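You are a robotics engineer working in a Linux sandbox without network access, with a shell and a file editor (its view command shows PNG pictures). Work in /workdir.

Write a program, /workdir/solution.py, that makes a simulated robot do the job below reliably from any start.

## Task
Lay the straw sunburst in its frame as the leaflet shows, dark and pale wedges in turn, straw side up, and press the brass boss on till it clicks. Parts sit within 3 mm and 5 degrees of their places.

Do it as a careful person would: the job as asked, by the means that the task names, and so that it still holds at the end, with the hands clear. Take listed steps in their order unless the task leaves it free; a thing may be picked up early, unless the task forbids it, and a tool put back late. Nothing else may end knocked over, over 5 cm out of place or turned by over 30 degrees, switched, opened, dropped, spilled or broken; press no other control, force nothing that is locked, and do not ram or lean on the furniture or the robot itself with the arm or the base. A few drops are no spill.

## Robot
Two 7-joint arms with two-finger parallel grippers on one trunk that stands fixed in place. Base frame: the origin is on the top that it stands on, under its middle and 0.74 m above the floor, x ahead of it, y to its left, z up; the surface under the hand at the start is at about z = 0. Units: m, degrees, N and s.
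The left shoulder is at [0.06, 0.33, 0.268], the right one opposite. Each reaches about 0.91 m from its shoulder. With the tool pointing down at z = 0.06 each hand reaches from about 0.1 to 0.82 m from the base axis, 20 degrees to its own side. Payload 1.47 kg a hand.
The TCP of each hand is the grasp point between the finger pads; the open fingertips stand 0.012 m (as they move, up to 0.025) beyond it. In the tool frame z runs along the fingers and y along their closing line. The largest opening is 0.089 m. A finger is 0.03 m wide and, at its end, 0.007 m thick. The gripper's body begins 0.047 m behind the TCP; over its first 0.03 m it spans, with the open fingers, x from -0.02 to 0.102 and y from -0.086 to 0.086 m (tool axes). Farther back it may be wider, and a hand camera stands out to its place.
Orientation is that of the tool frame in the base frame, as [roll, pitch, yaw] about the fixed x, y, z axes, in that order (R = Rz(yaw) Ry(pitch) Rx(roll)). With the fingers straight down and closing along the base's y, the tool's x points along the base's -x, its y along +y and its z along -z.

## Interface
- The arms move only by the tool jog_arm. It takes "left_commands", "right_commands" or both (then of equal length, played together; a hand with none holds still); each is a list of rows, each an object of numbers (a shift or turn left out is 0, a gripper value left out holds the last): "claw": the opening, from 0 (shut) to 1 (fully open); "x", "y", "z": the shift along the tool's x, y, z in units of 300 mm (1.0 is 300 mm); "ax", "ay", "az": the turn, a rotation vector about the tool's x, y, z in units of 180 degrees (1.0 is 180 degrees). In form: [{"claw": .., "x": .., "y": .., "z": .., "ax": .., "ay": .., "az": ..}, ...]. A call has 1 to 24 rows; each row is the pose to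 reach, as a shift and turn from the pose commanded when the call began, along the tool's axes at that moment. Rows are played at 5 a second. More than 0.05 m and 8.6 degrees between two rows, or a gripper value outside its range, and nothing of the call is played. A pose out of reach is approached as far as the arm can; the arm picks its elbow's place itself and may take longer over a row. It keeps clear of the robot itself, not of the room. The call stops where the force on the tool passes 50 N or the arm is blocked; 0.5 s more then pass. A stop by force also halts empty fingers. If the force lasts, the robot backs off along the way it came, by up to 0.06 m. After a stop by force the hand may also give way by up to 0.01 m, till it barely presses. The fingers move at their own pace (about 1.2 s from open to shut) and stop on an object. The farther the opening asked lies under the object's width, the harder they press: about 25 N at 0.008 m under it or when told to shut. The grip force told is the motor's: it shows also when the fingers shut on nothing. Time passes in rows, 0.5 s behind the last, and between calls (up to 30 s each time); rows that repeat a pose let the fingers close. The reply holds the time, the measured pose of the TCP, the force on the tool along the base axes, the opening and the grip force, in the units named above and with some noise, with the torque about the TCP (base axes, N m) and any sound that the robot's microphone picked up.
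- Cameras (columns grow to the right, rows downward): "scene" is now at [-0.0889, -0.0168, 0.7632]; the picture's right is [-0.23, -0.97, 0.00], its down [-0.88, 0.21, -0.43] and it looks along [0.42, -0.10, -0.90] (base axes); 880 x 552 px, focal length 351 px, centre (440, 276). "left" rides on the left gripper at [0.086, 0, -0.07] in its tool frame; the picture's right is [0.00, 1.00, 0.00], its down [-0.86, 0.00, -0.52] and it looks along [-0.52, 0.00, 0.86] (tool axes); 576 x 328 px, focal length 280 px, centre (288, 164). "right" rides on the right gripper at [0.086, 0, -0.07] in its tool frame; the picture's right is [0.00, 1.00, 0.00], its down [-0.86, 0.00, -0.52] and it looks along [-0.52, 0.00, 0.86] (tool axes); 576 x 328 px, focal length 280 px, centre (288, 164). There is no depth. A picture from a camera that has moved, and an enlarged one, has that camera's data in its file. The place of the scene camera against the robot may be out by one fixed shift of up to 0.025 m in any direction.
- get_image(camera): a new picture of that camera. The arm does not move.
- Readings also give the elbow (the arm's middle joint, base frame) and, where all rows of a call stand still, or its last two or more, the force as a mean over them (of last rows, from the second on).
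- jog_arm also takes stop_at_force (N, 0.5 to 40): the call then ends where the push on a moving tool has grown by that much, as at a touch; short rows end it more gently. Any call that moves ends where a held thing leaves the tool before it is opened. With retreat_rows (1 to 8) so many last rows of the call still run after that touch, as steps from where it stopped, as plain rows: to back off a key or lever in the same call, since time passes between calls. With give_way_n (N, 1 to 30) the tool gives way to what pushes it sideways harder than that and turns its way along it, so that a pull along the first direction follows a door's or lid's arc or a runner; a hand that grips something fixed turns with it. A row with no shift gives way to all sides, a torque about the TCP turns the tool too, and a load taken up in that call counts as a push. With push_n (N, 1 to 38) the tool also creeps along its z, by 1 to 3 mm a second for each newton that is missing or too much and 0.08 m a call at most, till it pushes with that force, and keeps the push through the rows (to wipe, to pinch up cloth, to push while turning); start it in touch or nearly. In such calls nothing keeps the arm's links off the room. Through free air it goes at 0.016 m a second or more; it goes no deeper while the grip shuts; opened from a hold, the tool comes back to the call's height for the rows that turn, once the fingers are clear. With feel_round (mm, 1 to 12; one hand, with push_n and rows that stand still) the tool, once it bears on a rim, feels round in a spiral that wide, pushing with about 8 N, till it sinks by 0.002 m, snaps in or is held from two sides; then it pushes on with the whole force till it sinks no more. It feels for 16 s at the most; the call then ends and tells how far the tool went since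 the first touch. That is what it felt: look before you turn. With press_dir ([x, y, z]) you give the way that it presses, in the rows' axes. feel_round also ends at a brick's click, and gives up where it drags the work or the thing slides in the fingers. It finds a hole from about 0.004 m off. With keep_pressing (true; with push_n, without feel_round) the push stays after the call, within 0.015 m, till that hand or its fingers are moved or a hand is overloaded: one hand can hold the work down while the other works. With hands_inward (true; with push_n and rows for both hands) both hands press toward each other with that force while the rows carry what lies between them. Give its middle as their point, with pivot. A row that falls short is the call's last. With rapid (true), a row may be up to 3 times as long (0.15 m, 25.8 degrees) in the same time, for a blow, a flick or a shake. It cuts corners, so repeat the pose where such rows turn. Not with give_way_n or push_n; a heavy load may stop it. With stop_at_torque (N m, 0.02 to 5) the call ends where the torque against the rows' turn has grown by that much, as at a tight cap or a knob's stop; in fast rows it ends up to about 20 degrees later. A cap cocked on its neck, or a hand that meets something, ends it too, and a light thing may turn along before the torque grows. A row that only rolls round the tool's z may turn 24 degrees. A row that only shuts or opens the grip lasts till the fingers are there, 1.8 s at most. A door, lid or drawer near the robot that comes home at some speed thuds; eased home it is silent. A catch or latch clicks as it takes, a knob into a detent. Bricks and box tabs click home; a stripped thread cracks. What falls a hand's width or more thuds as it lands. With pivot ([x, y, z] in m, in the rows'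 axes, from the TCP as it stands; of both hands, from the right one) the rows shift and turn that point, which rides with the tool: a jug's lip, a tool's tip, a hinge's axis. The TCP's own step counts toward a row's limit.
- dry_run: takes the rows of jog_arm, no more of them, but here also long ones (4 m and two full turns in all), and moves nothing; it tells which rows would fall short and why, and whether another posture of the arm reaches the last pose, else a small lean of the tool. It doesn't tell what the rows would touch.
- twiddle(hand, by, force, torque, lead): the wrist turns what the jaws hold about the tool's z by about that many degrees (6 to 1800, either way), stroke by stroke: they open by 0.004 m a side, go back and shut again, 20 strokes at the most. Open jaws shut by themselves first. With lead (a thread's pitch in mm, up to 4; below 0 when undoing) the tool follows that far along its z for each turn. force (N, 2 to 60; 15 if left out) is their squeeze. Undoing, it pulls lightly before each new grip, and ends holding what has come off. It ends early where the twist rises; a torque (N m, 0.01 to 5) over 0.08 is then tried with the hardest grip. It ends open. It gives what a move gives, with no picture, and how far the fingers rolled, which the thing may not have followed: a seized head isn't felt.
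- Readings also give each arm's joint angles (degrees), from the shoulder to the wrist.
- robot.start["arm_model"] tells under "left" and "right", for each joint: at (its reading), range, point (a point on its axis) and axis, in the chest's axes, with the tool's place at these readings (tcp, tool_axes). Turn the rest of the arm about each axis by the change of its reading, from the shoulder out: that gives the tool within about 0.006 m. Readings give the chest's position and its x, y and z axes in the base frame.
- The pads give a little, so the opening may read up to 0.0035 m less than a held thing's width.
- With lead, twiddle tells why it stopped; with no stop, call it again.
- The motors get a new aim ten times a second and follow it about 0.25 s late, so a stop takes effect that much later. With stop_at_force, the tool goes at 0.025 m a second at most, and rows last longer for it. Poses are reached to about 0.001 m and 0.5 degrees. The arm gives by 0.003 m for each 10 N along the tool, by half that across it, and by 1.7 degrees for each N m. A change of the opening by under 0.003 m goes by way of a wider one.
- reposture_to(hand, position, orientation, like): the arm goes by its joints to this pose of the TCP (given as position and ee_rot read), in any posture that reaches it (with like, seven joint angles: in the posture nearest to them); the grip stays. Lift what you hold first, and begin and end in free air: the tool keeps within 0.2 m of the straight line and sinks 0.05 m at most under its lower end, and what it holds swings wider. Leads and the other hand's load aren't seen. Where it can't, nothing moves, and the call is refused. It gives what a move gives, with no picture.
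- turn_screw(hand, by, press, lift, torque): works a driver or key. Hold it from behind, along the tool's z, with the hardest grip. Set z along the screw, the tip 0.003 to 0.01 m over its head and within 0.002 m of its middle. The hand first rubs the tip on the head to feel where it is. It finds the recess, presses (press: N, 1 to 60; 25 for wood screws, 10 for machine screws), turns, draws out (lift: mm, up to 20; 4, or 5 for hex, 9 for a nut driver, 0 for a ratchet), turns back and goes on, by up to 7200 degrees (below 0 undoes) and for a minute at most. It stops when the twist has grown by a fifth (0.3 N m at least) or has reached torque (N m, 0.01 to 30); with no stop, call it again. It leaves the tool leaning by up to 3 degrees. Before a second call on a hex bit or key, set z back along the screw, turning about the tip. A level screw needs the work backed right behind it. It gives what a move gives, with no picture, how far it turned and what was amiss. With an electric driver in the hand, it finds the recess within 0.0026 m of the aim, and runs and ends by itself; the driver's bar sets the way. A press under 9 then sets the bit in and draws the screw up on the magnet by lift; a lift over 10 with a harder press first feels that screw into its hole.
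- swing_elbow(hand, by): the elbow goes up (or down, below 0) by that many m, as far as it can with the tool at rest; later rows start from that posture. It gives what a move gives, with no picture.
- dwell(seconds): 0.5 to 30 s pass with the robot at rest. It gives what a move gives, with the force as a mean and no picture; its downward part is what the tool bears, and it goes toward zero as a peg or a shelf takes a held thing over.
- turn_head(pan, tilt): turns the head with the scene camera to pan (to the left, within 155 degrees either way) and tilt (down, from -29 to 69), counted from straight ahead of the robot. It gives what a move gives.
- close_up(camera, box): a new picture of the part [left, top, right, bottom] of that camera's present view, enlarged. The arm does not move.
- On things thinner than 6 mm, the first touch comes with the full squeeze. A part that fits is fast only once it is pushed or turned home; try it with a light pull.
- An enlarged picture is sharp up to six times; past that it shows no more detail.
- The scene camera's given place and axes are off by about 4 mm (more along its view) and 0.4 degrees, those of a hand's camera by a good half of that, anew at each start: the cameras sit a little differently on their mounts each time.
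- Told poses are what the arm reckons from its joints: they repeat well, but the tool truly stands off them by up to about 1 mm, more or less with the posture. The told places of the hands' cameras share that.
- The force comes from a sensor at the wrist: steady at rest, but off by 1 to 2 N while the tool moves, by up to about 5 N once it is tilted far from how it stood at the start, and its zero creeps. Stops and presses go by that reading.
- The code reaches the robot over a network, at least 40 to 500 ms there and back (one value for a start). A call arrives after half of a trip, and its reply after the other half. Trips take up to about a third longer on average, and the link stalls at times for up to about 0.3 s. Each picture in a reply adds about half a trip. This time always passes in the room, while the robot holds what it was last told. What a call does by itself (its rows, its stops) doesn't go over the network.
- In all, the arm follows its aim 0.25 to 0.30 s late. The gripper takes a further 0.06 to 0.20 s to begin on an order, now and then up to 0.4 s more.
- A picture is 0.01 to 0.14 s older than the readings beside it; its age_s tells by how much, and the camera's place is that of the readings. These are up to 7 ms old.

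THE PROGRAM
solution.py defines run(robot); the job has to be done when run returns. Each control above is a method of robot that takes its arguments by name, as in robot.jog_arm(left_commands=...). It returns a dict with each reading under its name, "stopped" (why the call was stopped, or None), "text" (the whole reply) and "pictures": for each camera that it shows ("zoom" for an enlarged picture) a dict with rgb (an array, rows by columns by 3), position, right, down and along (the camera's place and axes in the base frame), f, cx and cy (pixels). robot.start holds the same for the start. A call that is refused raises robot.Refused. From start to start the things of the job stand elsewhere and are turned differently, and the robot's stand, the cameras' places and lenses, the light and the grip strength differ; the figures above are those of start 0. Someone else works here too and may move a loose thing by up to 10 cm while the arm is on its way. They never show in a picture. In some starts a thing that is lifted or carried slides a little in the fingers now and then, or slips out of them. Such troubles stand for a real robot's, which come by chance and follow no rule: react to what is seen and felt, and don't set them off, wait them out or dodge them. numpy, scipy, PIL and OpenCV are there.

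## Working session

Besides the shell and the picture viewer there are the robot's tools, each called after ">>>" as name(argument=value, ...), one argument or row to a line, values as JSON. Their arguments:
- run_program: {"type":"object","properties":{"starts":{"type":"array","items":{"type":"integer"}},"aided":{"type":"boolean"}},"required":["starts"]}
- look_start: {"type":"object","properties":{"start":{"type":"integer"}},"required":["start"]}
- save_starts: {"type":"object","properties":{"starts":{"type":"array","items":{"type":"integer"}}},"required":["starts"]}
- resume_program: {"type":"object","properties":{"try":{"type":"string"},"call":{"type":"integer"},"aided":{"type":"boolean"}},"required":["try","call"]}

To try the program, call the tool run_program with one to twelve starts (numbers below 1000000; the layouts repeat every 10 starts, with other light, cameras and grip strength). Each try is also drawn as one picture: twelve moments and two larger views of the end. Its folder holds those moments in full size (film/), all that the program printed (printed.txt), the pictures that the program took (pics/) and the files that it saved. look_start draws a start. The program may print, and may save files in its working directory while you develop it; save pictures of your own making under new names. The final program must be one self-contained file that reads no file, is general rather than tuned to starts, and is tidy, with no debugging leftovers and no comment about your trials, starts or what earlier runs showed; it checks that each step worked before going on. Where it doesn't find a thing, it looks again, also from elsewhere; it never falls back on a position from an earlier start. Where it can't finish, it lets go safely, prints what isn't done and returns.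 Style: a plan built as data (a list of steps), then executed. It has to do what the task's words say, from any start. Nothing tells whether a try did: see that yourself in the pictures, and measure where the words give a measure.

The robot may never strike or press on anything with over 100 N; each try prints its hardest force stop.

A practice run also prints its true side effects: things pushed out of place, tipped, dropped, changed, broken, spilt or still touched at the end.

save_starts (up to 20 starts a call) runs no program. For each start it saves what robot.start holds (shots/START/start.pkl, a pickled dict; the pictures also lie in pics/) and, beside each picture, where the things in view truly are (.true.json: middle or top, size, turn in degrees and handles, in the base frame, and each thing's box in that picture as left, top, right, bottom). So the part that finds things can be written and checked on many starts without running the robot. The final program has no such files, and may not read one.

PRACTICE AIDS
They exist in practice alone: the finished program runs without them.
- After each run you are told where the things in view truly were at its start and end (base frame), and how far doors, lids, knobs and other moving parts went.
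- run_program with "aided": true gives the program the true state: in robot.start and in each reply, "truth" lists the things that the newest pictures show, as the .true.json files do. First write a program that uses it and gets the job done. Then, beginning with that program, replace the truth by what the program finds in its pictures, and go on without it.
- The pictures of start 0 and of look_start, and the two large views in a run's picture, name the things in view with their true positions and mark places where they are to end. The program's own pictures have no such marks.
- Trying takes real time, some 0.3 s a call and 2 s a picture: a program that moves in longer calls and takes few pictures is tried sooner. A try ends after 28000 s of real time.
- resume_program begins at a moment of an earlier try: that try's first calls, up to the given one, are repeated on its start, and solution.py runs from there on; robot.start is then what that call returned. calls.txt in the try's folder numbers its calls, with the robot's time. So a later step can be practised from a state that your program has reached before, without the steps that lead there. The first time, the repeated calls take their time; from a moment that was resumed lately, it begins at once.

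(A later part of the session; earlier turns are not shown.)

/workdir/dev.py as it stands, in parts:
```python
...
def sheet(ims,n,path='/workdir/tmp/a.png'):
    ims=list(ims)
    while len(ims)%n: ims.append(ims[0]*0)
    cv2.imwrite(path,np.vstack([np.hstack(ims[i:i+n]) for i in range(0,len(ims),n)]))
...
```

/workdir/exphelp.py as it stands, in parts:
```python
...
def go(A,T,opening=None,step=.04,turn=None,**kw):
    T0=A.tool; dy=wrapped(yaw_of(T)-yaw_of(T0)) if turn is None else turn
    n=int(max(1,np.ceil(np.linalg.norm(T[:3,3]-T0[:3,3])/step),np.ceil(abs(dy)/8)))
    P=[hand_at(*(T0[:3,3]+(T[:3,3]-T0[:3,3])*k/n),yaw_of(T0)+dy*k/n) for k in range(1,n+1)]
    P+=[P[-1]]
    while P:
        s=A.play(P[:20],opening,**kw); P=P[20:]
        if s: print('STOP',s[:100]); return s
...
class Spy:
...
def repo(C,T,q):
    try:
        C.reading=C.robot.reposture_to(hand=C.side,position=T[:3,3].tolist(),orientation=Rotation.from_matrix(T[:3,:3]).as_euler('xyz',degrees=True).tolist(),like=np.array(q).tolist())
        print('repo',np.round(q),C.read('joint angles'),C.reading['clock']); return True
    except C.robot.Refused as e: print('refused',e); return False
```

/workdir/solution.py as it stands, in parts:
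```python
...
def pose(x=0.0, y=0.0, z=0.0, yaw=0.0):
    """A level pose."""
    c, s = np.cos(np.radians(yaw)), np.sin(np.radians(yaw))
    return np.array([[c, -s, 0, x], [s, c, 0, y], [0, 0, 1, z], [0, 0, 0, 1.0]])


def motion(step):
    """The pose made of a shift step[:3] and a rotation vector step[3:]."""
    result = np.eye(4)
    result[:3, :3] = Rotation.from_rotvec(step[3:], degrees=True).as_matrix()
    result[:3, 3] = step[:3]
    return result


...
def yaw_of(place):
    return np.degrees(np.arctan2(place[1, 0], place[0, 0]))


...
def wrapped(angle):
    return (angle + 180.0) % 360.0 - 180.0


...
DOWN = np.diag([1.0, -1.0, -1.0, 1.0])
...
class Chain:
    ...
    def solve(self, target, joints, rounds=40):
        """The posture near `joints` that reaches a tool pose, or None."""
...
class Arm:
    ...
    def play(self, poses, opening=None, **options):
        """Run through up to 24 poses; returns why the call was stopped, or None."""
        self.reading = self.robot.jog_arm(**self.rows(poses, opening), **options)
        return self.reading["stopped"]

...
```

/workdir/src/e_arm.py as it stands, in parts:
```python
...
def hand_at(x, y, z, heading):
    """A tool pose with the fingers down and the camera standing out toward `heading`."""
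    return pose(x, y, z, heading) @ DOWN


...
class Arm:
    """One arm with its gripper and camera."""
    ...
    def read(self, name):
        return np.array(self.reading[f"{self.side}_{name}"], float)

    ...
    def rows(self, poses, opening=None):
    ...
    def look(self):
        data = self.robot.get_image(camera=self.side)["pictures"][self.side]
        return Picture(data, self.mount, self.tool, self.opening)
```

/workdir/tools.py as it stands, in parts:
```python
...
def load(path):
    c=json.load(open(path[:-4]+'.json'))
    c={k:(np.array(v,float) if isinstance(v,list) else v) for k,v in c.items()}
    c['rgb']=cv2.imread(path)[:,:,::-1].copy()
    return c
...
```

```bash
cd /workdir; cat exp3.py exp4.py; cat exp2.py; ls shots/0 shots/0/pics; cat shots/0/pics/000_scene.true.json | head -60
```

```text
W=[(0, 0.199, -0.431, -15.0), (0, 0.208, 0.318, 62.0), (0, 0.159, 0.15, -6.0), (0, 0.061, -0.167, 140.0), (1, 0.103, -0.198, -149.0), (1, 0.129, -0.055, -133.0), (1, 0.219, -0.347, -170.0), (1, 0.198, 0.33, -120.0), (2, 0.23, 0.275, 107.0), (2, 0.196, -0.21, -70.0), (2, 0.232, -0.393, 62.0), (3, 0.185, 0.167, 22.0), (3, 0.242, -0.4, -58.0), (3, 0.087, -0.102, -72.0), (3, 0.215, 0.345, -15.0), (3, 0.132, -0.209, -48.0), (4, 0.237, -0.398, 164.0), (4, 0.105, 0.127, 11.0), (5, 0.139, -0.168, 114.0), (5, 0.247, 0.31, 47.0), (6, 0.215, -0.178, -81.0), (6, 0.16, 0.018, 68.0), (6, 0.272, -0.375, -14.0), (6, 0.239, 0.304, 11.0), (7, 0.116, 0.124, 147.0), (7, 0.152, -0.217, 26.0), (7, 0.225, -0.438, 90.0), (7, 0.181, 0.242, -11.0), (8, 0.11, -0.177, 63.0), (8, 0.243, 0.238, -33.0), (9, 0.197, -0.181, -40.0)]
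def short(t):
    if 'every row' in t: return 'OK'
    a='body' if "robot's body" in t else 'other' if 'other arm' in t else 'joint' if 'joint' in t else '?'+t
    return a+('+posture' if 'another posture' in t else '-')
def run(robot):
    R=Arm(robot,'right'); L=Arm(robot,'left')
    F=pose(.30062,-.14043,0,-.08)
    T=hand_at(*F[:2,3],.045+.0242+.008,90)
    go(R,raised(T,.02),0.0); R.play([R.tool],0.0); go(R,T)
    s=R.play([raised(T,z) for z in np.linspace(0,-.014,15)],stop_at_force=3.); print(s and s[:20],R.tool[:3,3]*1e3)
    for f in (10,15,20,25,30,36):
        s=R.play([R.tool]*8,push_n=f); print(f,s,R.tool[:3,3]*1e3,[l for l in R.reading['text'].split('\n') if not l.startswith(('left','right_','chest','head','right j')) or 'right_mean' in l], [k for k in R.reading if 'sound' in k or 'heard' in k])
    go(R,raised(R.tool,.05)); R.look()
    go(R,hand_at(.4,-.3,.3,90),FULL_OPENING); go(R,hand_at(.35,-.55,.33,90)); R.look(); go(R,hand_at(.5,-.55,.33,90)); R.look()
    for A,B,k in ((R,L,-1),(L,R,1)):
        for C,kk,xy,h in ((B,-k,(.12,-k*.65),-k*90),(A,k,(.40,k*.25),0)):
            T=hand_at(*xy,.33,h); a=np.degrees(np.arctan2(xy[1]-kk*.33,xy[0]-.06))
            q=C.chain.solve(T,[-kk*a,10,0,140,0,30,0])
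            C.reading=robot.reposture_to(hand=C.side,position=T[:3,3].tolist(),orientation=Rotation.from_matrix(T[:3,:3]).as_euler('xyz',degrees=True).tolist(),like=q.tolist())
        robot.get_image(camera='scene')
        for s,x,y,yaw in W:
            out=[]
            for h in (yaw,yaw+180):
                x0,y0=np.array([x,y])-.005*np.array([np.cos(np.radians(yaw)),np.sin(np.radians(yaw))])
                out.append(short(robot.dry_run(**A.rows([hand_at(.35,y0*.8,.12,wrapped(h)*.5),hand_at(x0,y0,.10,h),hand_at(x0,y0,.03,h)],.05))['text']))
            print(A.side,s,x,y,yaw,out)
import re
def run(robot):
    robot=Spy(robot)
    R=Arm(robot,'right'); L=Arm(robot,'left')
    F=pose(.30062,-.14043,0,-.08)
    def pull():
        T=hand_at(*F[:2,3],.0305+tip_length(.054),90)
        go(R,raised(T,.04),.066); R.play([R.tool],.066); go(R,T,step=.01); R.play([R.tool]*3,0.0); T=R.tool
        s=R.play([raised(T,z) for z in np.linspace(0,.004,10)],stop_at_force=3.)
        print('pull',s and s[:30],mm(step_between(T,R.tool)),R.read('contact_force'),R.opening)
        go(R,T,step=.002); R.play([R.tool]*2,.066); go(R,raised(T,.04))
    T=hand_at(*F[:2,3],.045+.0242+.008,90)
    go(R,raised(T,.02),0.0); R.play([R.tool],0.0); go(R,T)
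    s=R.play([raised(T,z) for z in np.linspace(0,-.014,15)],stop_at_force=3.); print(s and s[:20],R.tool[:3,3]*1e3)
    for f in (12,25,38):
        s=R.play([R.tool]*12,push_n=f); print(f,s,R.tool[:3,3]*1e3)
    go(R,raised(R.tool,.03)); pull()
    go(R,hand_at(.4,-.4,.2,90))
    for j5 in (150,-150):
        T=hand_at(.30,.33,.2,180)
        repo(L,T,L.chain.solve(T,[-j5/5,0,j5/5,130,j5,-25,(j5-180 if j5>0 else j5+180)]))
        for op in (.089,.04):
            go(L,hand_at(.27,.33,.07,180),op); L.play([L.tool],op)
            out=[]
            for h in range(0,360,20):
                t=robot.dry_run(**L.rows([hand_at(.27,.33,.03,180+(h-180)*.5),hand_at(.27,.33,.03,h)]+[hand_at(.06+d,.33,.03,h) for d in np.arange(.19,.105,-.01)]))['text']
                m=re.search(r'row (\d+): ([^;]*);',t)
                out.append((h,round(.22-.01*int(m[1])+.01,2),m[2][-12:]) if m else (h,'ok'))
            print(j5,op,L.read('joint angles'),out)
        go(L,hand_at(.30,.33,.2,180))
def extra(o): return {k:v for k,v in o.items() if not k.startswith(('left_','right_','chest','head','text','truth','pictures','right j','left j'))}
def run(robot):
    R=Arm(robot,'right'); L=Arm(robot,'left')
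    go(L,hand_at(.3,.6,.33,180))
    R.mount=motion(np.array([-.0001,.00117,-.00047,.1,-.04,-.13])); F=pose(.30062,-.14043,0,-.08)
    repost(R,hand_at(.3,-.2,.25,0))
    for xy in ((.061,-.167),(.199,-.431),(.103,-.198),(.219,-.347),(.208,.318)):
        for h in (0,180):
            o=robot.dry_run(**R.rows([hand_at(*xy,.25,h*.5),hand_at(*xy,.25,h*.99),hand_at(*xy,.03,h*.99)]))
            print(xy,h,extra(o),o['text'][:600])
    xy=(.45,-.005)
    go(R,hand_at(*xy,.15,90)); go(R,hand_at(.45,.01,.08,90))
    p=R.look(); S=find_parts(p,[BOSS])[0]
    w=fit_pose([p],whole([BOSS.solid]),S.place); print(S.misfit,S.place[:3,3]*1e3,w.support,w.count,mm(step_between(S.place,w.place)))
    T=hand_at(*S.place[:2,3],.0025+tip_length(.054),90)
    go(R,raised(T,.025),.066); go(R,T,step=.01)
    R.play([R.tool]*3,0.0); print(R.opening,R.read('grip_force'))
    go(R,raised(R.tool,.05),step=.02); R.look()
    T=hand_at(*F[:2,3],.0025+tip_length(.054)+.040,90)
    go(R,at_height(T,R.tool[2,3])); go(R,T)
    rng=np.random.default_rng(0)
    for k in range(8):
        U=raised(T,.002)@pose(*rng.uniform(-.001,.001,2)); R.play([U]*(2+k%2*2)); e=mm(step_between(U,R.tool)); R.reading=robot.dwell(seconds=1); print('small',e,mm(step_between(U,R.tool)))
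    go(R,T); R.look()
    s=R.play([raised(T,z) for z in np.linspace(0,-.014,15)],stop_at_force=3.)
    print('down',s,mm(step_between(T,R.tool)),R.read('contact_force'),extra(R.reading)); R.look()
    s=R.play([R.tool]*10,push_n=20,feel_round=3)
    print('push',s,mm(step_between(T,R.tool)),R.read('contact_force'),R.reading['text']); R.look()
    s=R.play([raised(R.tool,z) for z in np.linspace(0,.005,10)],stop_at_force=3.)
    print('pull',s,mm(step_between(T,R.tool)),R.read('contact_force'),extra(R.reading))
    R.play([R.tool]*2,.066); go(R,raised(R.tool,.05),step=.02); R.look()
shots/0:
pics
start.pkl

shots/0/pics:
000_left.json
000_left.png
000_left.true.json
000_right.json
000_right.png
000_right.true.json
000_scene.json
000_scene.png
000_scene.true.json
{"time_s": 0.0, "things": [{"name": "thin dark wedge", "centre": [0.468, 0.401, 0.005], "size": [0.129, 0.049, 0.01], "yaw": -178.0, "tilt": 0, "foot_top_z": [0.0, 0.01], "box": [208, 223, 232, 271]}, {"name": "thick pale wedge", "centre": [0.199, -0.431, 0.009], "size": [0.107, 0.053, 0.018], "yaw": -15.0, "tilt": 0, "foot_top_z": [0.0, 0.018], "box": [568, 251, 587, 266]}, {"name": "thin dark wedge", "centre": [0.428, -0.459, 0.005], "size": [0.129, 0.049, 0.01], "yaw": -161.0, "tilt": 0, "foot_top_z": [0.0, 0.01], "box": [541, 179, 582, 213]}, {"name": "thick pale wedge", "centre": [0.41, 0.067, 0.009], "size": [0.128, 0.03, 0.018], "yaw": 180.0, "tilt": 0, "foot_top_z": [0.0, 0.018], "box": [356, 215, 368, 263]}, {"name": "thick pale wedge", "centre": [0.208, 0.318, 0.009], "size": [0.062, 0.049, 0.018], "yaw": 62.0, "tilt": 0, "foot_top_z": [0.0, 0.018], "box": [233, 324, 270, 347]}, {"name": "thin dark wedge", "centre": [0.527, 0.174, 0.005], "size": [0.088, 0.042, 0.01], "yaw": -153.0, "tilt": 0, "foot_top_z":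 [0.0, 0.01], "box": [301, 198, 329, 220]}, {"name": "thick pale wedge", "centre": [0.487, -0.601, 0.009], "size": [0.128, 0.03, 0.018], "yaw": 75.0, "tilt": 0, "foot_top_z": [0.0, 0.018], "box": [576, 162, 625, 175]}, {"name": "thin dark wedge", "centre": [0.459, -0.278, 0.005], "size": [0.129, 0.049, 0.01], "yaw": -101.0, "tilt": 0, "foot_top_z": [0.0, 0.01], "box": [464, 190, 515, 207]}, {"name": "thick pale wedge", "centre": [0.391, 0.274, 0.009], "size": [0.107, 0.053, 0.018], "yaw": 178.0, "tilt": 0, "foot_top_z": [0.0, 0.018], "box": [260, 241, 286, 285]}, {"name": "thin dark wedge", "centre": [0.159, 0.15, 0.005], "size": [0.129, 0.049, 0.01], "yaw": -6.0, "tilt": 0, "foot_top_z": [0.0, 0.01], "box": [324, 317, 348, 376]}, {"name": "thick pale wedge", "centre": [0.314, -0.381, 0.009], "size": [0.128, 0.03, 0.018], "yaw": 86.0, "tilt": 0, "foot_top_z": [0.0, 0.018], "box": [518, 232, 572, 245]}, {"name": "thin dark wedge", "centre": [0.418, 0.166, 0.005], "size": [0.088, 0.042, 0.01], "yaw": -96.0, "tilt": 0, "foot_top_z": [0.0, 0.01], "box": [300, 235, 338, 251]}, {"name": "thick pale wedge", "centre": [0.11, -0.625, 0.009], "size": [0.062, 0.049, 0.018], "yaw": 175.0, "tilt": 0, "foot_top_z": [0.0, 0.018], "box": [670, 284, 697, 306]}, {"name": "thin dark wedge", "centre": [0.061, -0.167, 0.005], "size": [0.088, 0.042, 0.01], "yaw": 140.0, "tilt": 0, "foot_top_z": [0.0, 0.01], "box": [478, 336, 500, 380]}, {"name": "thick pale wedge", "centre": [0.219, 0.042, 0.009], "size": [0.128, 0.03, 0.018], "yaw": -50.0, "tilt": 0, "foot_top_z": [0.0, 0.018], "box": [362, 282, 395, 332]}, {"name": "brass boss", "centre": [0.45, -0.005, 0.009], "size": [0.054, 0.054, 0.017], "yaw": -142.0, "tilt": 0, "foot_top_z": [0.0, 0.017], "box": [375, 211, 397, 231]}]}
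```

View /workdir/start0/pics/000_scene.png

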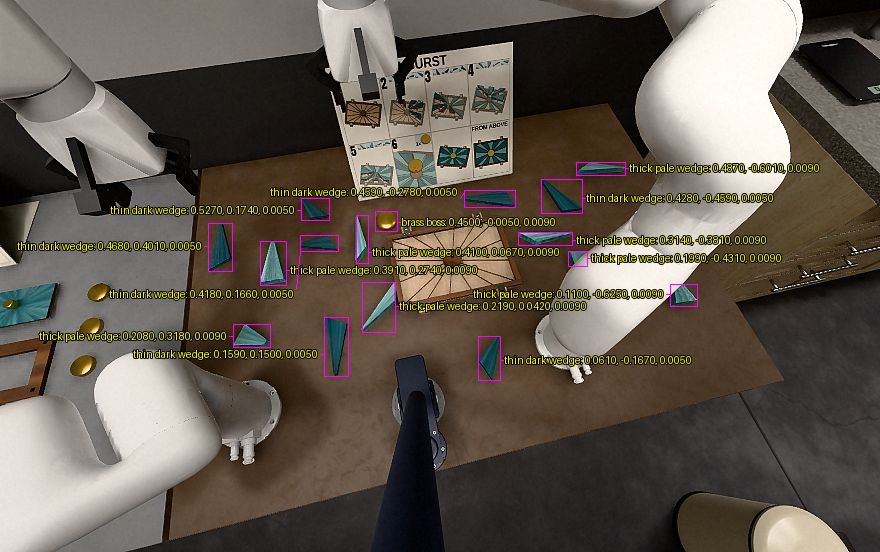

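```bash
cd /workdir; cat > t3.py <<'E'
exec(open('dev.py').read())
ims=[]
for s in range(10):
    st=pickle.load(open(f'shots/{s}/start.pkl','rb'))
    if s==0: print(st['arm_model']['right']['range'], st['arm_model']['left']['range'], list(st.keys()))
    print(s,st['left_position'],st['left_ee_rot'],st['right_position'],st['right_ee_rot'],st['head pan, tilt'],st['chest position'],np.array(st['pictures']['scene']['position']),st['pictures']['scene']['f'],st['pictures']['right']['f'])
    ims.append(cv2.resize(st['pictures']['scene']['rgb'][:,:,::-1],None,fx=.7,fy=.7,interpolation=cv2.INTER_AREA))
sheet(ims[1:],3)
E
python t3.py
```

```text
[[-175.0, 175.0], [-116.0, 118.0], [-175.0, 175.0], [-3.0, 181.0], [-175.0, 175.0], [-95.0, 178.0], [-175.0, 175.0]] [[-175.0, 175.0], [-116.0, 118.0], [-175.0, 175.0], [-3.0, 181.0], [-175.0, 175.0], [-95.0, 178.0], [-175.0, 175.0]] ['stopped', 'text', 'clock', 'left_position', 'left_ee_rot', 'left_contact_force', 'left_wrist_torque', 'left_opening', 'left_grip_force', 'left_joint angles', 'left_elbow', 'right_position', 'right_ee_rot', 'right_contact_force', 'right_wrist_torque', 'right_opening', 'right_grip_force', 'right_joint angles', 'right_elbow', 'chest position', 'chest axes', 'head pan, tilt', 'pictures', 'arm_model']
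0 [0.3449, 0.3089, 0.3331] [179.9, 0.1, 180.0] [0.4619, -0.0265, 0.3429] [180.0, 0.0, 180.0] [-13.3, 64.2] [0.0001, -0.0002, 0.2681] [-0.09 -0.02  0.76] 351.1 279.7
1 [0.3711, 0.3854, 0.3114] [-180.0, -0.1, -179.9] [0.4626, -0.0131, 0.2936] [-180.0, 0.0, 180.0] [-4.9, 64.0] [0.0001, 0.0001, 0.2681] [-0.09 -0.01  0.76] 438.8 279.7
2 [0.4943, 0.413, 0.3153] [-180.0, 0.0, -179.9] [0.3906, -0.0288, 0.3316] [180.0, -0.1, 179.9] [-16.9, 60.3] [0.0002, -0.0, 0.268] [-0.08 -0.02  0.77] 397.1 279.7
3 [0.4021, 0.2279, 0.3092] [-179.9, 0.0, 180.0] [0.378, -0.1018, 0.3315] [-180.0, 0.0, 180.0] [-15.7, 62.4] [-0.0001, 0.0, 0.2681] [-0.09 -0.02  0.77] 413.2 279.7
4 [0.3873, 0.5107, 0.279] [180.0, 0.0, 180.0] [0.3887, 0.0458, 0.3422] [179.9, 0.0, -180.0] [-4.0, 63.4] [-0.0, -0.0, 0.2681] [-0.09 -0.01  0.76] 398.8 279.7
5 [0.3555, 0.2963, 0.3319] [180.0, 0.0, -180.0] [0.5021, -0.0048, 0.2714] [-180.0, 0.0, -180.0] [-16.9, 61.0] [-0.0001, 0.0001, 0.268] [-0.09 -0.02  0.77] 360.6 279.7
6 [0.4094, 0.3434, 0.2968] [180.0, 0.0, -179.9] [0.3898, -0.0367, 0.3303] [179.9, 0.1, -179.9] [-19.3, 61.7] [-0.0, -0.0, 0.2679] [-0.09 -0.03  0.77] 428.7 279.7
7 [0.4382, 0.4528, 0.2912] [180.0, 0.0, 180.0] [0.4591, -0.0571, 0.3482] [-180.0, 0.1, -179.9] [-14.8, 63.3] [-0.0, 0.0, 0.268] [-0.09 -0.02  0.76] 336.5 279.7
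8 [0.5064, 0.4265, 0.2512] [-179.9, 0.1, -180.0] [0.5059, -0.1063, 0.2787] [-180.0, 0.0, 180.0] [-18.7, 59.9] [0.0001, 0.0, 0.268] [-0.08 -0.03  0.77] 343.2 279.7
9 [0.4379, 0.4259, 0.3088] [180.0, 0.0, -179.9] [0.499, -0.0575, 0.355] [-180.0, 0.0, -180.0] [-16.0, 61.0] [0.0, -0.0001, 0.2681] [-0.08 -0.02  0.77] 333.8 279.7
```

View /workdir/tmp/a.png

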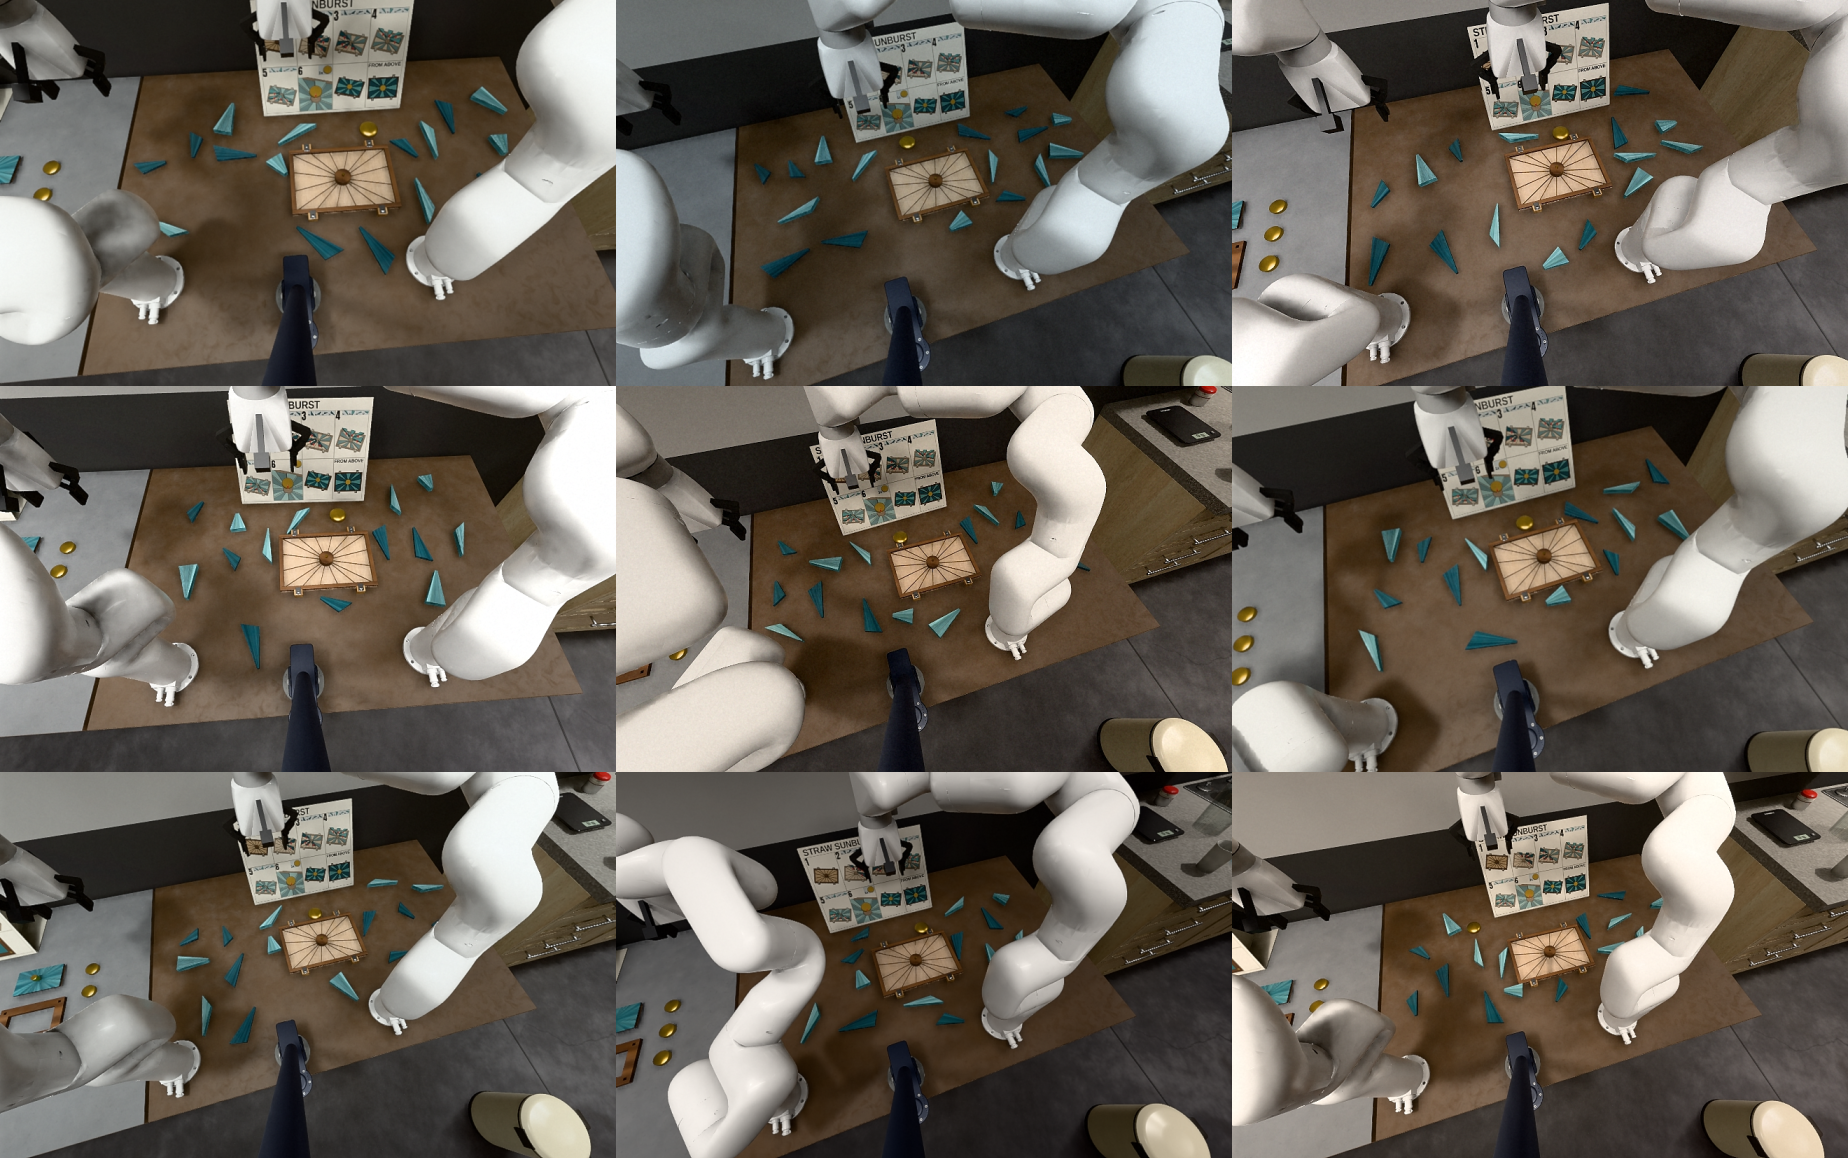

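```bash
cd /workdir; cp src/e_arm.py tmp/e_arm_old.py; cat > exp5.py <<'E'
import re
def short(t):
    if 'every row' in t: return 'OK'
    m=re.search(r'row (\d+)',t)
    a='body' if "robot's body" in t else 'other' if 'other arm' in t else 'joint' if 'joint' in t else 'far' if 'stretched' in t else '?'+t[:90]
    return (m[1] if m else '')+a+('+' if 'another posture' in t else '-')
def swept(a,b,turn):
    n=int(abs(turn)//90)+1
    return [hand_at(*(a[:3,3]+(b[:3,3]-a[:3,3])*k/n),yaw_of(a)+turn*k/n) for k in range(1,n+1)]
def leg(A,a,b,roll):
    k=1 if A.side=='right' else -1
    az=lambda T: np.degrees(np.arctan2(T[1,3]+k*.33,T[0,3]-.06))
    turn=wrapped(yaw_of(b)-yaw_of(a)); pred=roll+k*(az(b)-az(a)-turn); n=round(pred/360)
    return swept(a,b,turn+360*n*k),pred-360*n
WR=[(0.199,-0.431,-15.0),(0.061,-0.167,140.0),(0.103,-0.198,-149.0),(0.219,-0.347,-170.0),(0.196,-0.21,-70.0),(0.232,-0.393,62.0),(0.242,-0.4,-58.0),(0.132,-0.209,-48.0),(0.237,-0.398,164.0),(0.139,-0.168,114.0),(0.152,-0.217,26.0),(0.225,-0.438,90.0),(0.11,-0.177,63.0)]
WL=[(0.208,0.318,62.0),(0.198,0.33,-120.0),(0.23,0.275,107.0),(0.215,0.345,-15.0),(0.247,0.31,47.0),(0.239,0.304,11.0),(0.181,0.242,-11.0)]
def probe(A,W,skews):
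    for x,y,yaw in W:
        out=[]
        for sk in skews:
            for e in (0,180):
                h=yaw+e+sk; x0,y0=np.array([x,y])-.005*np.array([np.cos(np.radians(yaw)),np.sin(np.radians(yaw))])
                P,roll=leg(A,A.tool,hand_at(x0,y0,.10,h),A.read('joint angles')[6]); P+=[hand_at(x0,y0,.027,h),hand_at(x0,y0,.07,h)]; n=len(P)
                Q,r2=leg(A,P[-1],hand_at(.33,-.14,.07,90),roll); 
                out.append(f"{sk}/{e}({roll:.0f}):{short(A.robot.dry_run(**A.rows(P+Q,.05))['text'])}/{n}")
        print(A.side,x,y,yaw,' '.join(out))
def run(robot):
    robot=Spy(robot)
    R=Arm(robot,'right'); L=Arm(robot,'left')
    for A,k in ((L,-1),(R,1)):
        go(A,hand_at(.36,-k*.33,.30,180))
        repo(A,hand_at(.36,-k*.33,.30,0),[0,-20,0,90,0,70,0])
        go(A,hand_at(.30,-k*.57,.32,-k*45));go(A,hand_at(.12,-k*.62,.33,-k*90)); print(A.read('joint angles')); A.look()
    robot.turn_head(pan=0,tilt=64); robot.get_image(camera='scene')
    for A,k,W,W2 in ((R,1,WR,WL),(L,-1,WL,WR)):
        go(A,hand_at(.30,-k*.57,.32,-k*45));go(A,hand_at(.36,-k*.33,.30,0)); A.look()
        go(A,hand_at(.34,-k*.33,.15,0),.05); repo(A,A.tool,[0,0,0,120,0,45,0])
        print('normal'); probe(A,W,(0,)); probe(A,W2[:4],(0,30,-30) if k==1 else (0,))
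        for j in (1,-1):
            if repo(A,hand_at(.34,-k*.33,.15,180),[-30*j,0,30*j,120,150*j,-45,0]):
                print('flipped',j); probe(A,W,(0,)); probe(A,W[:2],(30,-30))
        repo(A,hand_at(.34,-k*.33,.15,0),[0,0,0,120,0,45,0])
        go(A,hand_at(.36,-k*.33,.30,0),.089); go(A,hand_at(.30,-k*.57,.32,-k*45));go(A,hand_at(.12,-k*.62,.33,-k*90))
E
cat src/*.py exphelp.py exp5.py > solution.py
```

```text
(no output)
```

>>> run_program(
  starts=[1],
  aided=true,
)

```text
start 1: the program ran to its end; ended at 126 s after 218 calls; force stops 0; side effects: none; picture: runs/010_start1/film.png
truly, at the start (base frame, m): thin dark wedge middle [0.406, 0.158, 0.005], turned 82.0 degrees; thick pale wedge middle [0.533, -0.636, 0.009], turned 38.0 degrees; thin dark wedge middle [0.493, -0.49, 0.005], turned -1.0 degrees; thick pale wedge middle [0.461, -0.024, 0.009], turned -55.0 degrees; thin dark wedge middle [0.248, -0.535, 0.005], turned -153.0 degrees; thick pale wedge middle [0.352, 0.03, 0.009], turned 31.0 degrees; thin dark wedge middle [0.448, 0.274, 0.005], turned -5.0 degrees; thick pale wedge middle [0.41, -0.413, 0.009], turned 0.0 degrees; thin dark wedge middle [0.103, -0.198, 0.005], turned -149.0 degrees; thick pale wedge middle [0.533, 0.179, 0.009], turned 164.0 degrees; thin dark wedge middle [0.129, -0.055, 0.005], turned -133.0 degrees; thick pale wedge middle [0.219, -0.347, 0.009], turned -170.0 degrees; thin dark wedge middle [0.385, 0.393, 0.005], turned 104.0 degrees; thick pale wedge middle [0.374, -0.612, 0.009], turned 0.0 degrees; thin dark wedge middle [0.391, -0.336, 0.005], turned 34.0 degrees; thick pale wedge middle [0.198, 0.33, 0.009], turned -120.0 degrees
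truly, at the end (base frame, m): thin dark wedge middle [0.406, 0.158, 0.005], turned 82.0 degrees; thin dark wedge middle [0.493, -0.49, 0.005], turned -1.0 degrees; thick pale wedge middle [0.461, -0.024, 0.009], turned -55.0 degrees; thin dark wedge middle [0.248, -0.535, 0.005], turned -153.0 degrees; thick pale wedge middle [0.352, 0.03, 0.009], turned 31.0 degrees; thin dark wedge middle [0.448, 0.274, 0.005], turned -5.0 degrees; thick pale wedge middle [0.41, -0.413, 0.009], turned 0.0 degrees; thin dark wedge middle [0.103, -0.198, 0.005], turned -149.0 degrees; thick pale wedge middle [0.533, 0.179, 0.009], turned 164.0 degrees; thin dark wedge middle [0.129, -0.055, 0.005], turned -133.0 degrees; thick pale wedge middle [0.219, -0.347, 0.009], turned -170.0 degrees; thin dark wedge middle [0.385, 0.393, 0.005], turned 104.0 degrees; thick pale wedge middle [0.374, -0.612, 0.009], turned 0.0 degrees; thin dark wedge middle [0.391, -0.336, 0.005], turned 34.0 degrees; thick pale wedge middle [0.198, 0.33, 0.009], turned -120.0 degrees; brass boss middle [0.462, -0.24, 0.009], turned 160.0 degrees
8):OK/4 30/180(-112):4body+/3 -30/0(128):4joint+/5 -30/180(-52):1body+/3
right 0.061 -0.167 140.0 30/0(38):OK/3 30/180(-142):OK/4 -30/0(98):OK/3 -30/180(-82):2body+/4
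repo [  0   0   0 120   0  45   0] [-34.6 -39.3  34.6 159.1  25.2  57.5 -20.4] 74.5
repo [  0   0   0 120   0  45   0] [-34.8 -39.3  34.8 159.3  25.6  57.2 -20.8] 88.7
normal
left 0.208 0.318 62.0 0/0(48):2joint+/3 0/180(-132):3joint+/4
left 0.198 0.33 -120.0 0/0(-143):3joint+/4 0/180(37):2joint+/3
left 0.23 0.275 107.0 0/0(105):3body+/4 0/180(-75):OK/3
left 0.215 0.345 -15.0 0/0(-42):2joint+/3 0/180(138):2joint+/4
left 0.247 0.31 47.0 0/0(33):2body+/3 0/180(-147):OK/4
left 0.239 0.304 11.0 0/0(-1):2body+/3 0/180(179):OK/5
left 0.181 0.242 -11.0 0/0(5):2joint+/3 0/180(-175):3joint+/5
left 0.199 -0.431 -15.0 0/0(44):1other+/3 0/180(-136):3other+/5
left 0.061 -0.167 140.0 0/0(-151):3body+/5 0/180(29):1other+/3
left 0.103 -0.198 -149.0 0/0(-85):2other+/4 0/180(95):1other+/3
left 0.219 -0.347 -170.0 0/0(-115):2other+/4 0/180(65):1other+/3
repo [-30   0  30 120 150 -45   0] [-85.6  26.4 102.2 134.8 148.4 -55.6  37. ] 97.0
flipped 1
left 0.208 0.318 62.0 0/0(-74):2body+/4 0/180(106):2body+/3
left 0.198 0.33 -120.0 0/0(95):2body+/3 0/180(-85):2body+/4
left 0.23 0.275 107.0 0/0(-17):OK/3 0/180(163):OK/4
left 0.215 0.345 -15.0 0/0(-164):OK/5 0/180(16):1body+/3
left 0.247 0.31 47.0 0/0(-88):3body+/4 0/180(92):OK/3
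left 0.239 0.304 11.0 0/0(-123):OK/4 0/180(57):OK/3
left 0.181 0.242 -11.0 0/0(-117):3body+/5 0/180(63):1body+/3
left 0.208 0.318 62.0 30/0(-44):1body+/3 30/180(136):3body+/4 -30/0(-104):2body+/4 -30/180(76):OK/3
left 0.198 0.33 -120.0 30/0(125):2body+/4 30/180(-55):1body+/3 -30/0(65):1body+/3 -30/180(-115):2body+/4
repo [  30    0  -30  120 -150  -45    0] [  76.6   50.8 -106.5  138.8 -127.8  -70.9  -61.6] 110.1
flipped -1
left 0.208 0.318 62.0 0/0(-173):3body+/4 0/180(7):2body+/3
left 0.198 0.33 -120.0 0/0(-3):2body+/3 0/180(177):3body+/5
left 0.23 0.275 107.0 0/0(-115):OK/3 0/180(65):OK/4
left 0.215 0.345 -15.0 0/0(97):OK/4 0/180(-83):1body+/3
left 0.247 0.31 47.0 0/0(173):OK/5 0/180(-7):OK/3
left 0.239 0.304 11.0 0/0(138):4joint+/5 0/180(-42):OK/3
left 0.181 0.242 -11.0 0/0(145):OK/4 0/180(-35):1body+/3
left 0.208 0.318 62.0 30/0(-143):2body+/3 30/180(37):3body+/4 -30/0(157):3body+/5 -30/180(-23):OK/3
left 0.198 0.33 -120.0 30/0(27):2body+/4 30/180(-153):1body+/3 -30/0(-33):1body+/3 -30/180(147):3body+/5
repo [  0   0   0 120   0  45   0] [-34.2 -39.3  34.6 159.3  25.2  57.1 -20.2] 119.6
```

```bash
cd /workdir; head -80 runs/010_start1/printed.txt | cut -c1-220; ls runs/010_start1/pics
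```

```text
repo [  0 -20   0  90   0  70   0] [-44.2 -43.6  31.4 135.6  21.2  83.9 -22.9] 5.7
[-87.3 -35.9   6.6 131.6   3.6  84.2   7.6]
repo [  0 -20   0  90   0  70   0] [-44.6 -43.8  31.7 135.6  21.3  83.9 -22.7] 17.2
[-86.9 -35.9   6.2 131.6   3.5  84.1   7.6]
repo [  0   0   0 120   0  45   0] [-35.  -39.4  35.1 159.2  25.5  57.4 -20.7] 31.3
normal
right 0.199 -0.431 -15.0 0/0(-42):2joint+/3 0/180(138):3body+/5
right 0.061 -0.167 140.0 0/0(-73):3joint+/4 0/180(107):2joint+/3
right 0.103 -0.198 -149.0 0/0(-161):3joint+/5 0/180(19):2joint+/3
right 0.219 -0.347 -170.0 0/0(144):2joint+/4 0/180(-36):2joint+/3
right 0.196 -0.21 -70.0 0/0(92):2body+/3 0/180(-88):OK/4
right 0.232 -0.393 62.0 0/0(-104):OK/3 0/180(76):3body+/4
right 0.242 -0.4 -58.0 0/0(17):OK/3 0/180(-163):OK/4
right 0.132 -0.209 -48.0 0/0(88):2joint+/3 0/180(-92):3joint+/4
right 0.237 -0.398 164.0 0/0(154):OK/5 0/180(-26):OK/3
right 0.139 -0.168 114.0 0/0(-72):3body+/4 0/180(108):2body+/3
right 0.152 -0.217 26.0 0/0(5):2joint+/3 0/180(-175):3joint+/5
right 0.225 -0.438 90.0 0/0(-145):OK/4 0/180(35):OK/3
right 0.11 -0.177 63.0 0/0(-12):2joint+/3 0/180(168):2joint+/4
right 0.208 0.318 62.0 0/0(-6):1other+/3 0/180(174):2other+/4 30/0(-36):2other+/4 30/180(144):1other+/3 -30/0(24):1other+/3 -30/180(-156):3other+/5
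right 0.198 0.33 -120.0 0/0(177):2other+/4 0/180(-3):1other+/3 30/0(147):1other+/3 30/180(-33):2other+/4 -30/0(-153):3other+/5 -30/180(27):1other+/3
right 0.23 0.275 107.0 0/0(-54):2other+/4 0/180(126):1other+/3 30/0(-84):2other+/4 30/180(96):1other+/3 -30/0(-24):1other+/3 -30/180(156):2other+/4
right 0.215 0.345 -15.0 0/0(72):1other+/3 0/180(-108):2other+/4 30/0(42):1other+/3 30/180(-138):3other+/5 -30/0(102):1other+/3 -30/180(-78):2other+/4
repo [-30   0  30 120 150 -45   0] [-85.7  26.6 102.4 134.8 148.2 -55.6  37.3] 46.3
flipped 1
right 0.199 -0.431 -15.0 0/0(-164):2body+/4 0/180(16):1body+/3
right 0.061 -0.167 140.0 0/0(166):OK/3 0/180(-14):1body+/4
right 0.103 -0.198 -149.0 0/0(77):1body+/3 0/180(-103):2body+/5
right 0.219 -0.347 -170.0 0/0(22):1body+/3 0/180(-158):6body+/5
right 0.196 -0.21 -70.0 0/0(-30):OK/4 0/180(150):OK/3
right 0.232 -0.393 62.0 0/0(134):OK/4 0/180(-46):OK/3
right 0.242 -0.4 -58.0 0/0(-105):3body+/4 0/180(75):OK/3
right 0.132 -0.209 -48.0 0/0(-33):OK/4 0/180(147):OK/3
right 0.237 -0.398 164.0 0/0(32):OK/3 0/180(-148):3body+/4
right 0.139 -0.168 114.0 0/0(166):2joint+/3 0/180(-14):OK/4
right 0.152 -0.217 26.0 0/0(-117):2body+/5 0/180(63):1body+/3
right 0.225 -0.438 90.0 0/0(93):OK/4 0/180(-87):3body+/4
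right 0.11 -0.177 63.0 0/0(-133):2body+/5 0/180(47):1body+/3
right 0.199 -0.431 -15.0 30/0(166):OK/4 30/180(-14):1body+/3 -30/0(-134):2body+/4 -30/180(46):1body+/3
right 0.061 -0.167 140.0 30/0(136):OK/3 30/180(-44):OK/4 -30/0(-164):3body+/6 -30/180(16):1body+/4
repo [  30    0  -30  120 -150  -45    0] [  76.7   50.9 -106.3  138.4 -128.2  -70.8  -60.7] 62.6
flipped -1
right 0.199 -0.431 -15.0 0/0(98):3joint+/5 0/180(-82):2body+/3
right 0.061 -0.167 140.0 0/0(68):OK/3 0/180(-112):OK/4
right 0.103 -0.198 -149.0 0/0(-21):1body+/3 0/180(159):OK/4
right 0.219 -0.347 -170.0 0/0(-76):1body+/3 0/180(104):OK/4
right 0.196 -0.21 -70.0 0/0(-128):OK/4 0/180(52):OK/3
right 0.232 -0.393 62.0 0/0(36):OK/4 0/180(-144):OK/3
right 0.242 -0.4 -58.0 0/0(157):OK/5 0/180(-23):OK/3
right 0.132 -0.209 -48.0 0/0(-132):OK/4 0/180(48):OK/3
right 0.237 -0.398 164.0 0/0(-66):OK/3 0/180(114):3joint+/5
right 0.139 -0.168 114.0 0/0(68):OK/3 0/180(-112):OK/4
right 0.152 -0.217 26.0 0/0(145):OK/4 0/180(-35):1body+/3
right 0.225 -0.438 90.0 0/0(-5):OK/3 0/180(175):4joint+/5
right 0.11 -0.177 63.0 0/0(128):OK/4 0/180(-52):1body+/3
right 0.199 -0.431 -15.0 30/0(68):OK/4 30/180(-112):4body+/3 -30/0(128):4joint+/5 -30/180(-52):1body+/3
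right 0.061 -0.167 140.0 30/0(38):OK/3 30/180(-142):OK/4 -30/0(98):OK/3 -30/180(-82):2body+/4
repo [  0   0   0 120   0  45   0] [-34.6 -39.3  34.6 159.1  25.2  57.5 -20.4] 74.5
repo [  0   0   0 120   0  45   0] [-34.8 -39.3  34.8 159.3  25.6  57.2 -20.8] 88.7
normal
left 0.208 0.318 62.0 0/0(48):2joint+/3 0/180(-132):3joint+/4
left 0.198 0.33 -120.0 0/0(-143):3joint+/4 0/180(37):2joint+/3
left 0.23 0.275 107.0 0/0(105):3body+/4 0/180(-75):OK/3
left 0.215 0.345 -15.0 0/0(-42):2joint+/3 0/180(138):2joint+/4
left 0.247 0.31 47.0 0/0(33):2body+/3 0/180(-147):OK/4
left 0.239 0.304 11.0 0/0(-1):2body+/3 0/180(179):OK/5
left 0.181 0.242 -11.0 0/0(5):2joint+/3 0/180(-175):3joint+/5
left 0.199 -0.431 -15.0 0/0(44):1other+/3 0/180(-136):3other+/5
left 0.061 -0.167 140.0 0/0(-151):3body+/5 0/180(29):1other+/3
left 0.103 -0.198 -149.0 0/0(-85):2other+/4 0/180(95):1other+/3
left 0.219 -0.347 -170.0 0/0(-115):2other+/4 0/180(65):1other+/3
repo [-30   0  30 120 150 -45   0] [-85.6  26.4 102.2 134.8 148.4 -55.6  37. ] 97.0
flipped 1
left 0.208 0.318 62.0 0/0(-74):2body+/4 0/180(106):2body+/3
left 0.198 0.33 -120.0 0/0(95):2body+/3 0/180(-85):2body+/4
left 0.23 0.275 107.0 0/0(-17):OK/3 0/180(163):OK/4
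left 0.215 0.345 -15.0 0/0(-164):OK/5 0/180(16):1body+/3
left 0.247 0.31 47.0 0/0(-88):3body+/4 0/180(92):OK/3
left 0.239 0.304 11.0 0/0(-123):OK/4 0/180(57):OK/3
left 0.181 0.242 -11.0 0/0(-117):3body+/5 0/180(63):1body+/3
000_left.json
000_left.png
000_right.json
000_right.png
000_scene.json
000_scene.png
006_left.json
006_left.png
013_right.json
013_right.png
015_scene.json
015_scene.png
018_right.json
018_right.png
156_left.json
156_left.png
```

```bash
cd /workdir; cat > exp6.py <<'E'
import re
def run(robot):
    robot=Spy(robot)
    R=Arm(robot,'right'); L=Arm(robot,'left')
    def canon(A,T):
        k=1 if A.side=='right' else -1
        a=np.degrees(np.arctan2(T[1,3]+k*.33,T[0,3]-.06))
        q=A.chain.solve(T,[k*a,-10,0,120,0,60,k*wrapped(a-yaw_of(T))]); repo(A,T,q)
    for A,k in ((L,-1),(R,1)):
        go(A,hand_at(.40,-k*.33,.30,180)); canon(A,hand_at(.40,-k*.33,.30,0))
    go(L,hand_at(.35,.6,.32,45)); go(L,hand_at(.06,.76,.33,90)); print(L.read('joint angles'),L.read('elbow')); L.look()
    for op in (.089,.04):
        go(R,hand_at(.36,-.33,.12,0),op); R.play([R.tool],op); canon(R,hand_at(.36,-.33,.12,0))
        for z in (.027,.09):
          for lean in (0,8,15,22):
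            out=[]
            for h in (-135,-90,-60,-45,-30,0,30,45,60,90,135):
                tilt=motion([0,0,0,0,lean if abs(h)<=90 else -lean,0])
                ds=np.arange(.23,.095,-.01)
                P=[pose(.33,-.33,z,h/2)@tilt@DOWN]+[pose(.06+d,-.33,z,h)@tilt@DOWN for d in ds]
                t=robot.dry_run(**R.rows(P))['text']; m=re.search(r'row (\d+): ([^;]*);',t)
                out.append(f"{h}:"+(f"{(.23-.01*(int(m[1])-3))*100:.0f}{'b' if 'body' in t else 'j'}" if m else 'ok'))
            print(op,z,lean,' '.join(out))
    go(R,hand_at(.36,.0,.12,0),.05); canon(R,R.tool)
    for z in (.027,.09):
        out=[]
        for h in (-135,-90,-60,-45,-30,0,30,45,60,90,135):
            P=[hand_at(.33,.2,z,h/2)]+[hand_at(.06+d,.33,z,h) for d in np.arange(.23,.095,-.01)]
            t=robot.dry_run(**R.rows(P))['text']; m=re.search(r'row (\d+): ([^;]*);',t)
            out.append(f"{h}:"+(f"{(.23-.01*(int(m[1])-3))*100:.0f}{'b' if 'body' in t else 'o' if 'other' in t else 'j'}" if m else 'ok'))
        print('other',z,' '.join(out))
    go(R,hand_at(.40,-.33,.30,0),.089); go(R,hand_at(.33,-.6,.32,-45)); go(R,hand_at(.06,-.70,.33,-90)); print(R.read('joint angles'),R.read('elbow')); R.look()
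    robot.turn_head(pan=0,tilt=64); robot.get_image(camera='scene')
    robot.turn_head(pan=-60,tilt=45); robot.get_image(camera='scene')
    robot.turn_head(pan=60,tilt=45); robot.get_image(camera='scene')
E
cat src/*.py exphelp.py exp6.py > solution.py
```

```text
(no output)
```

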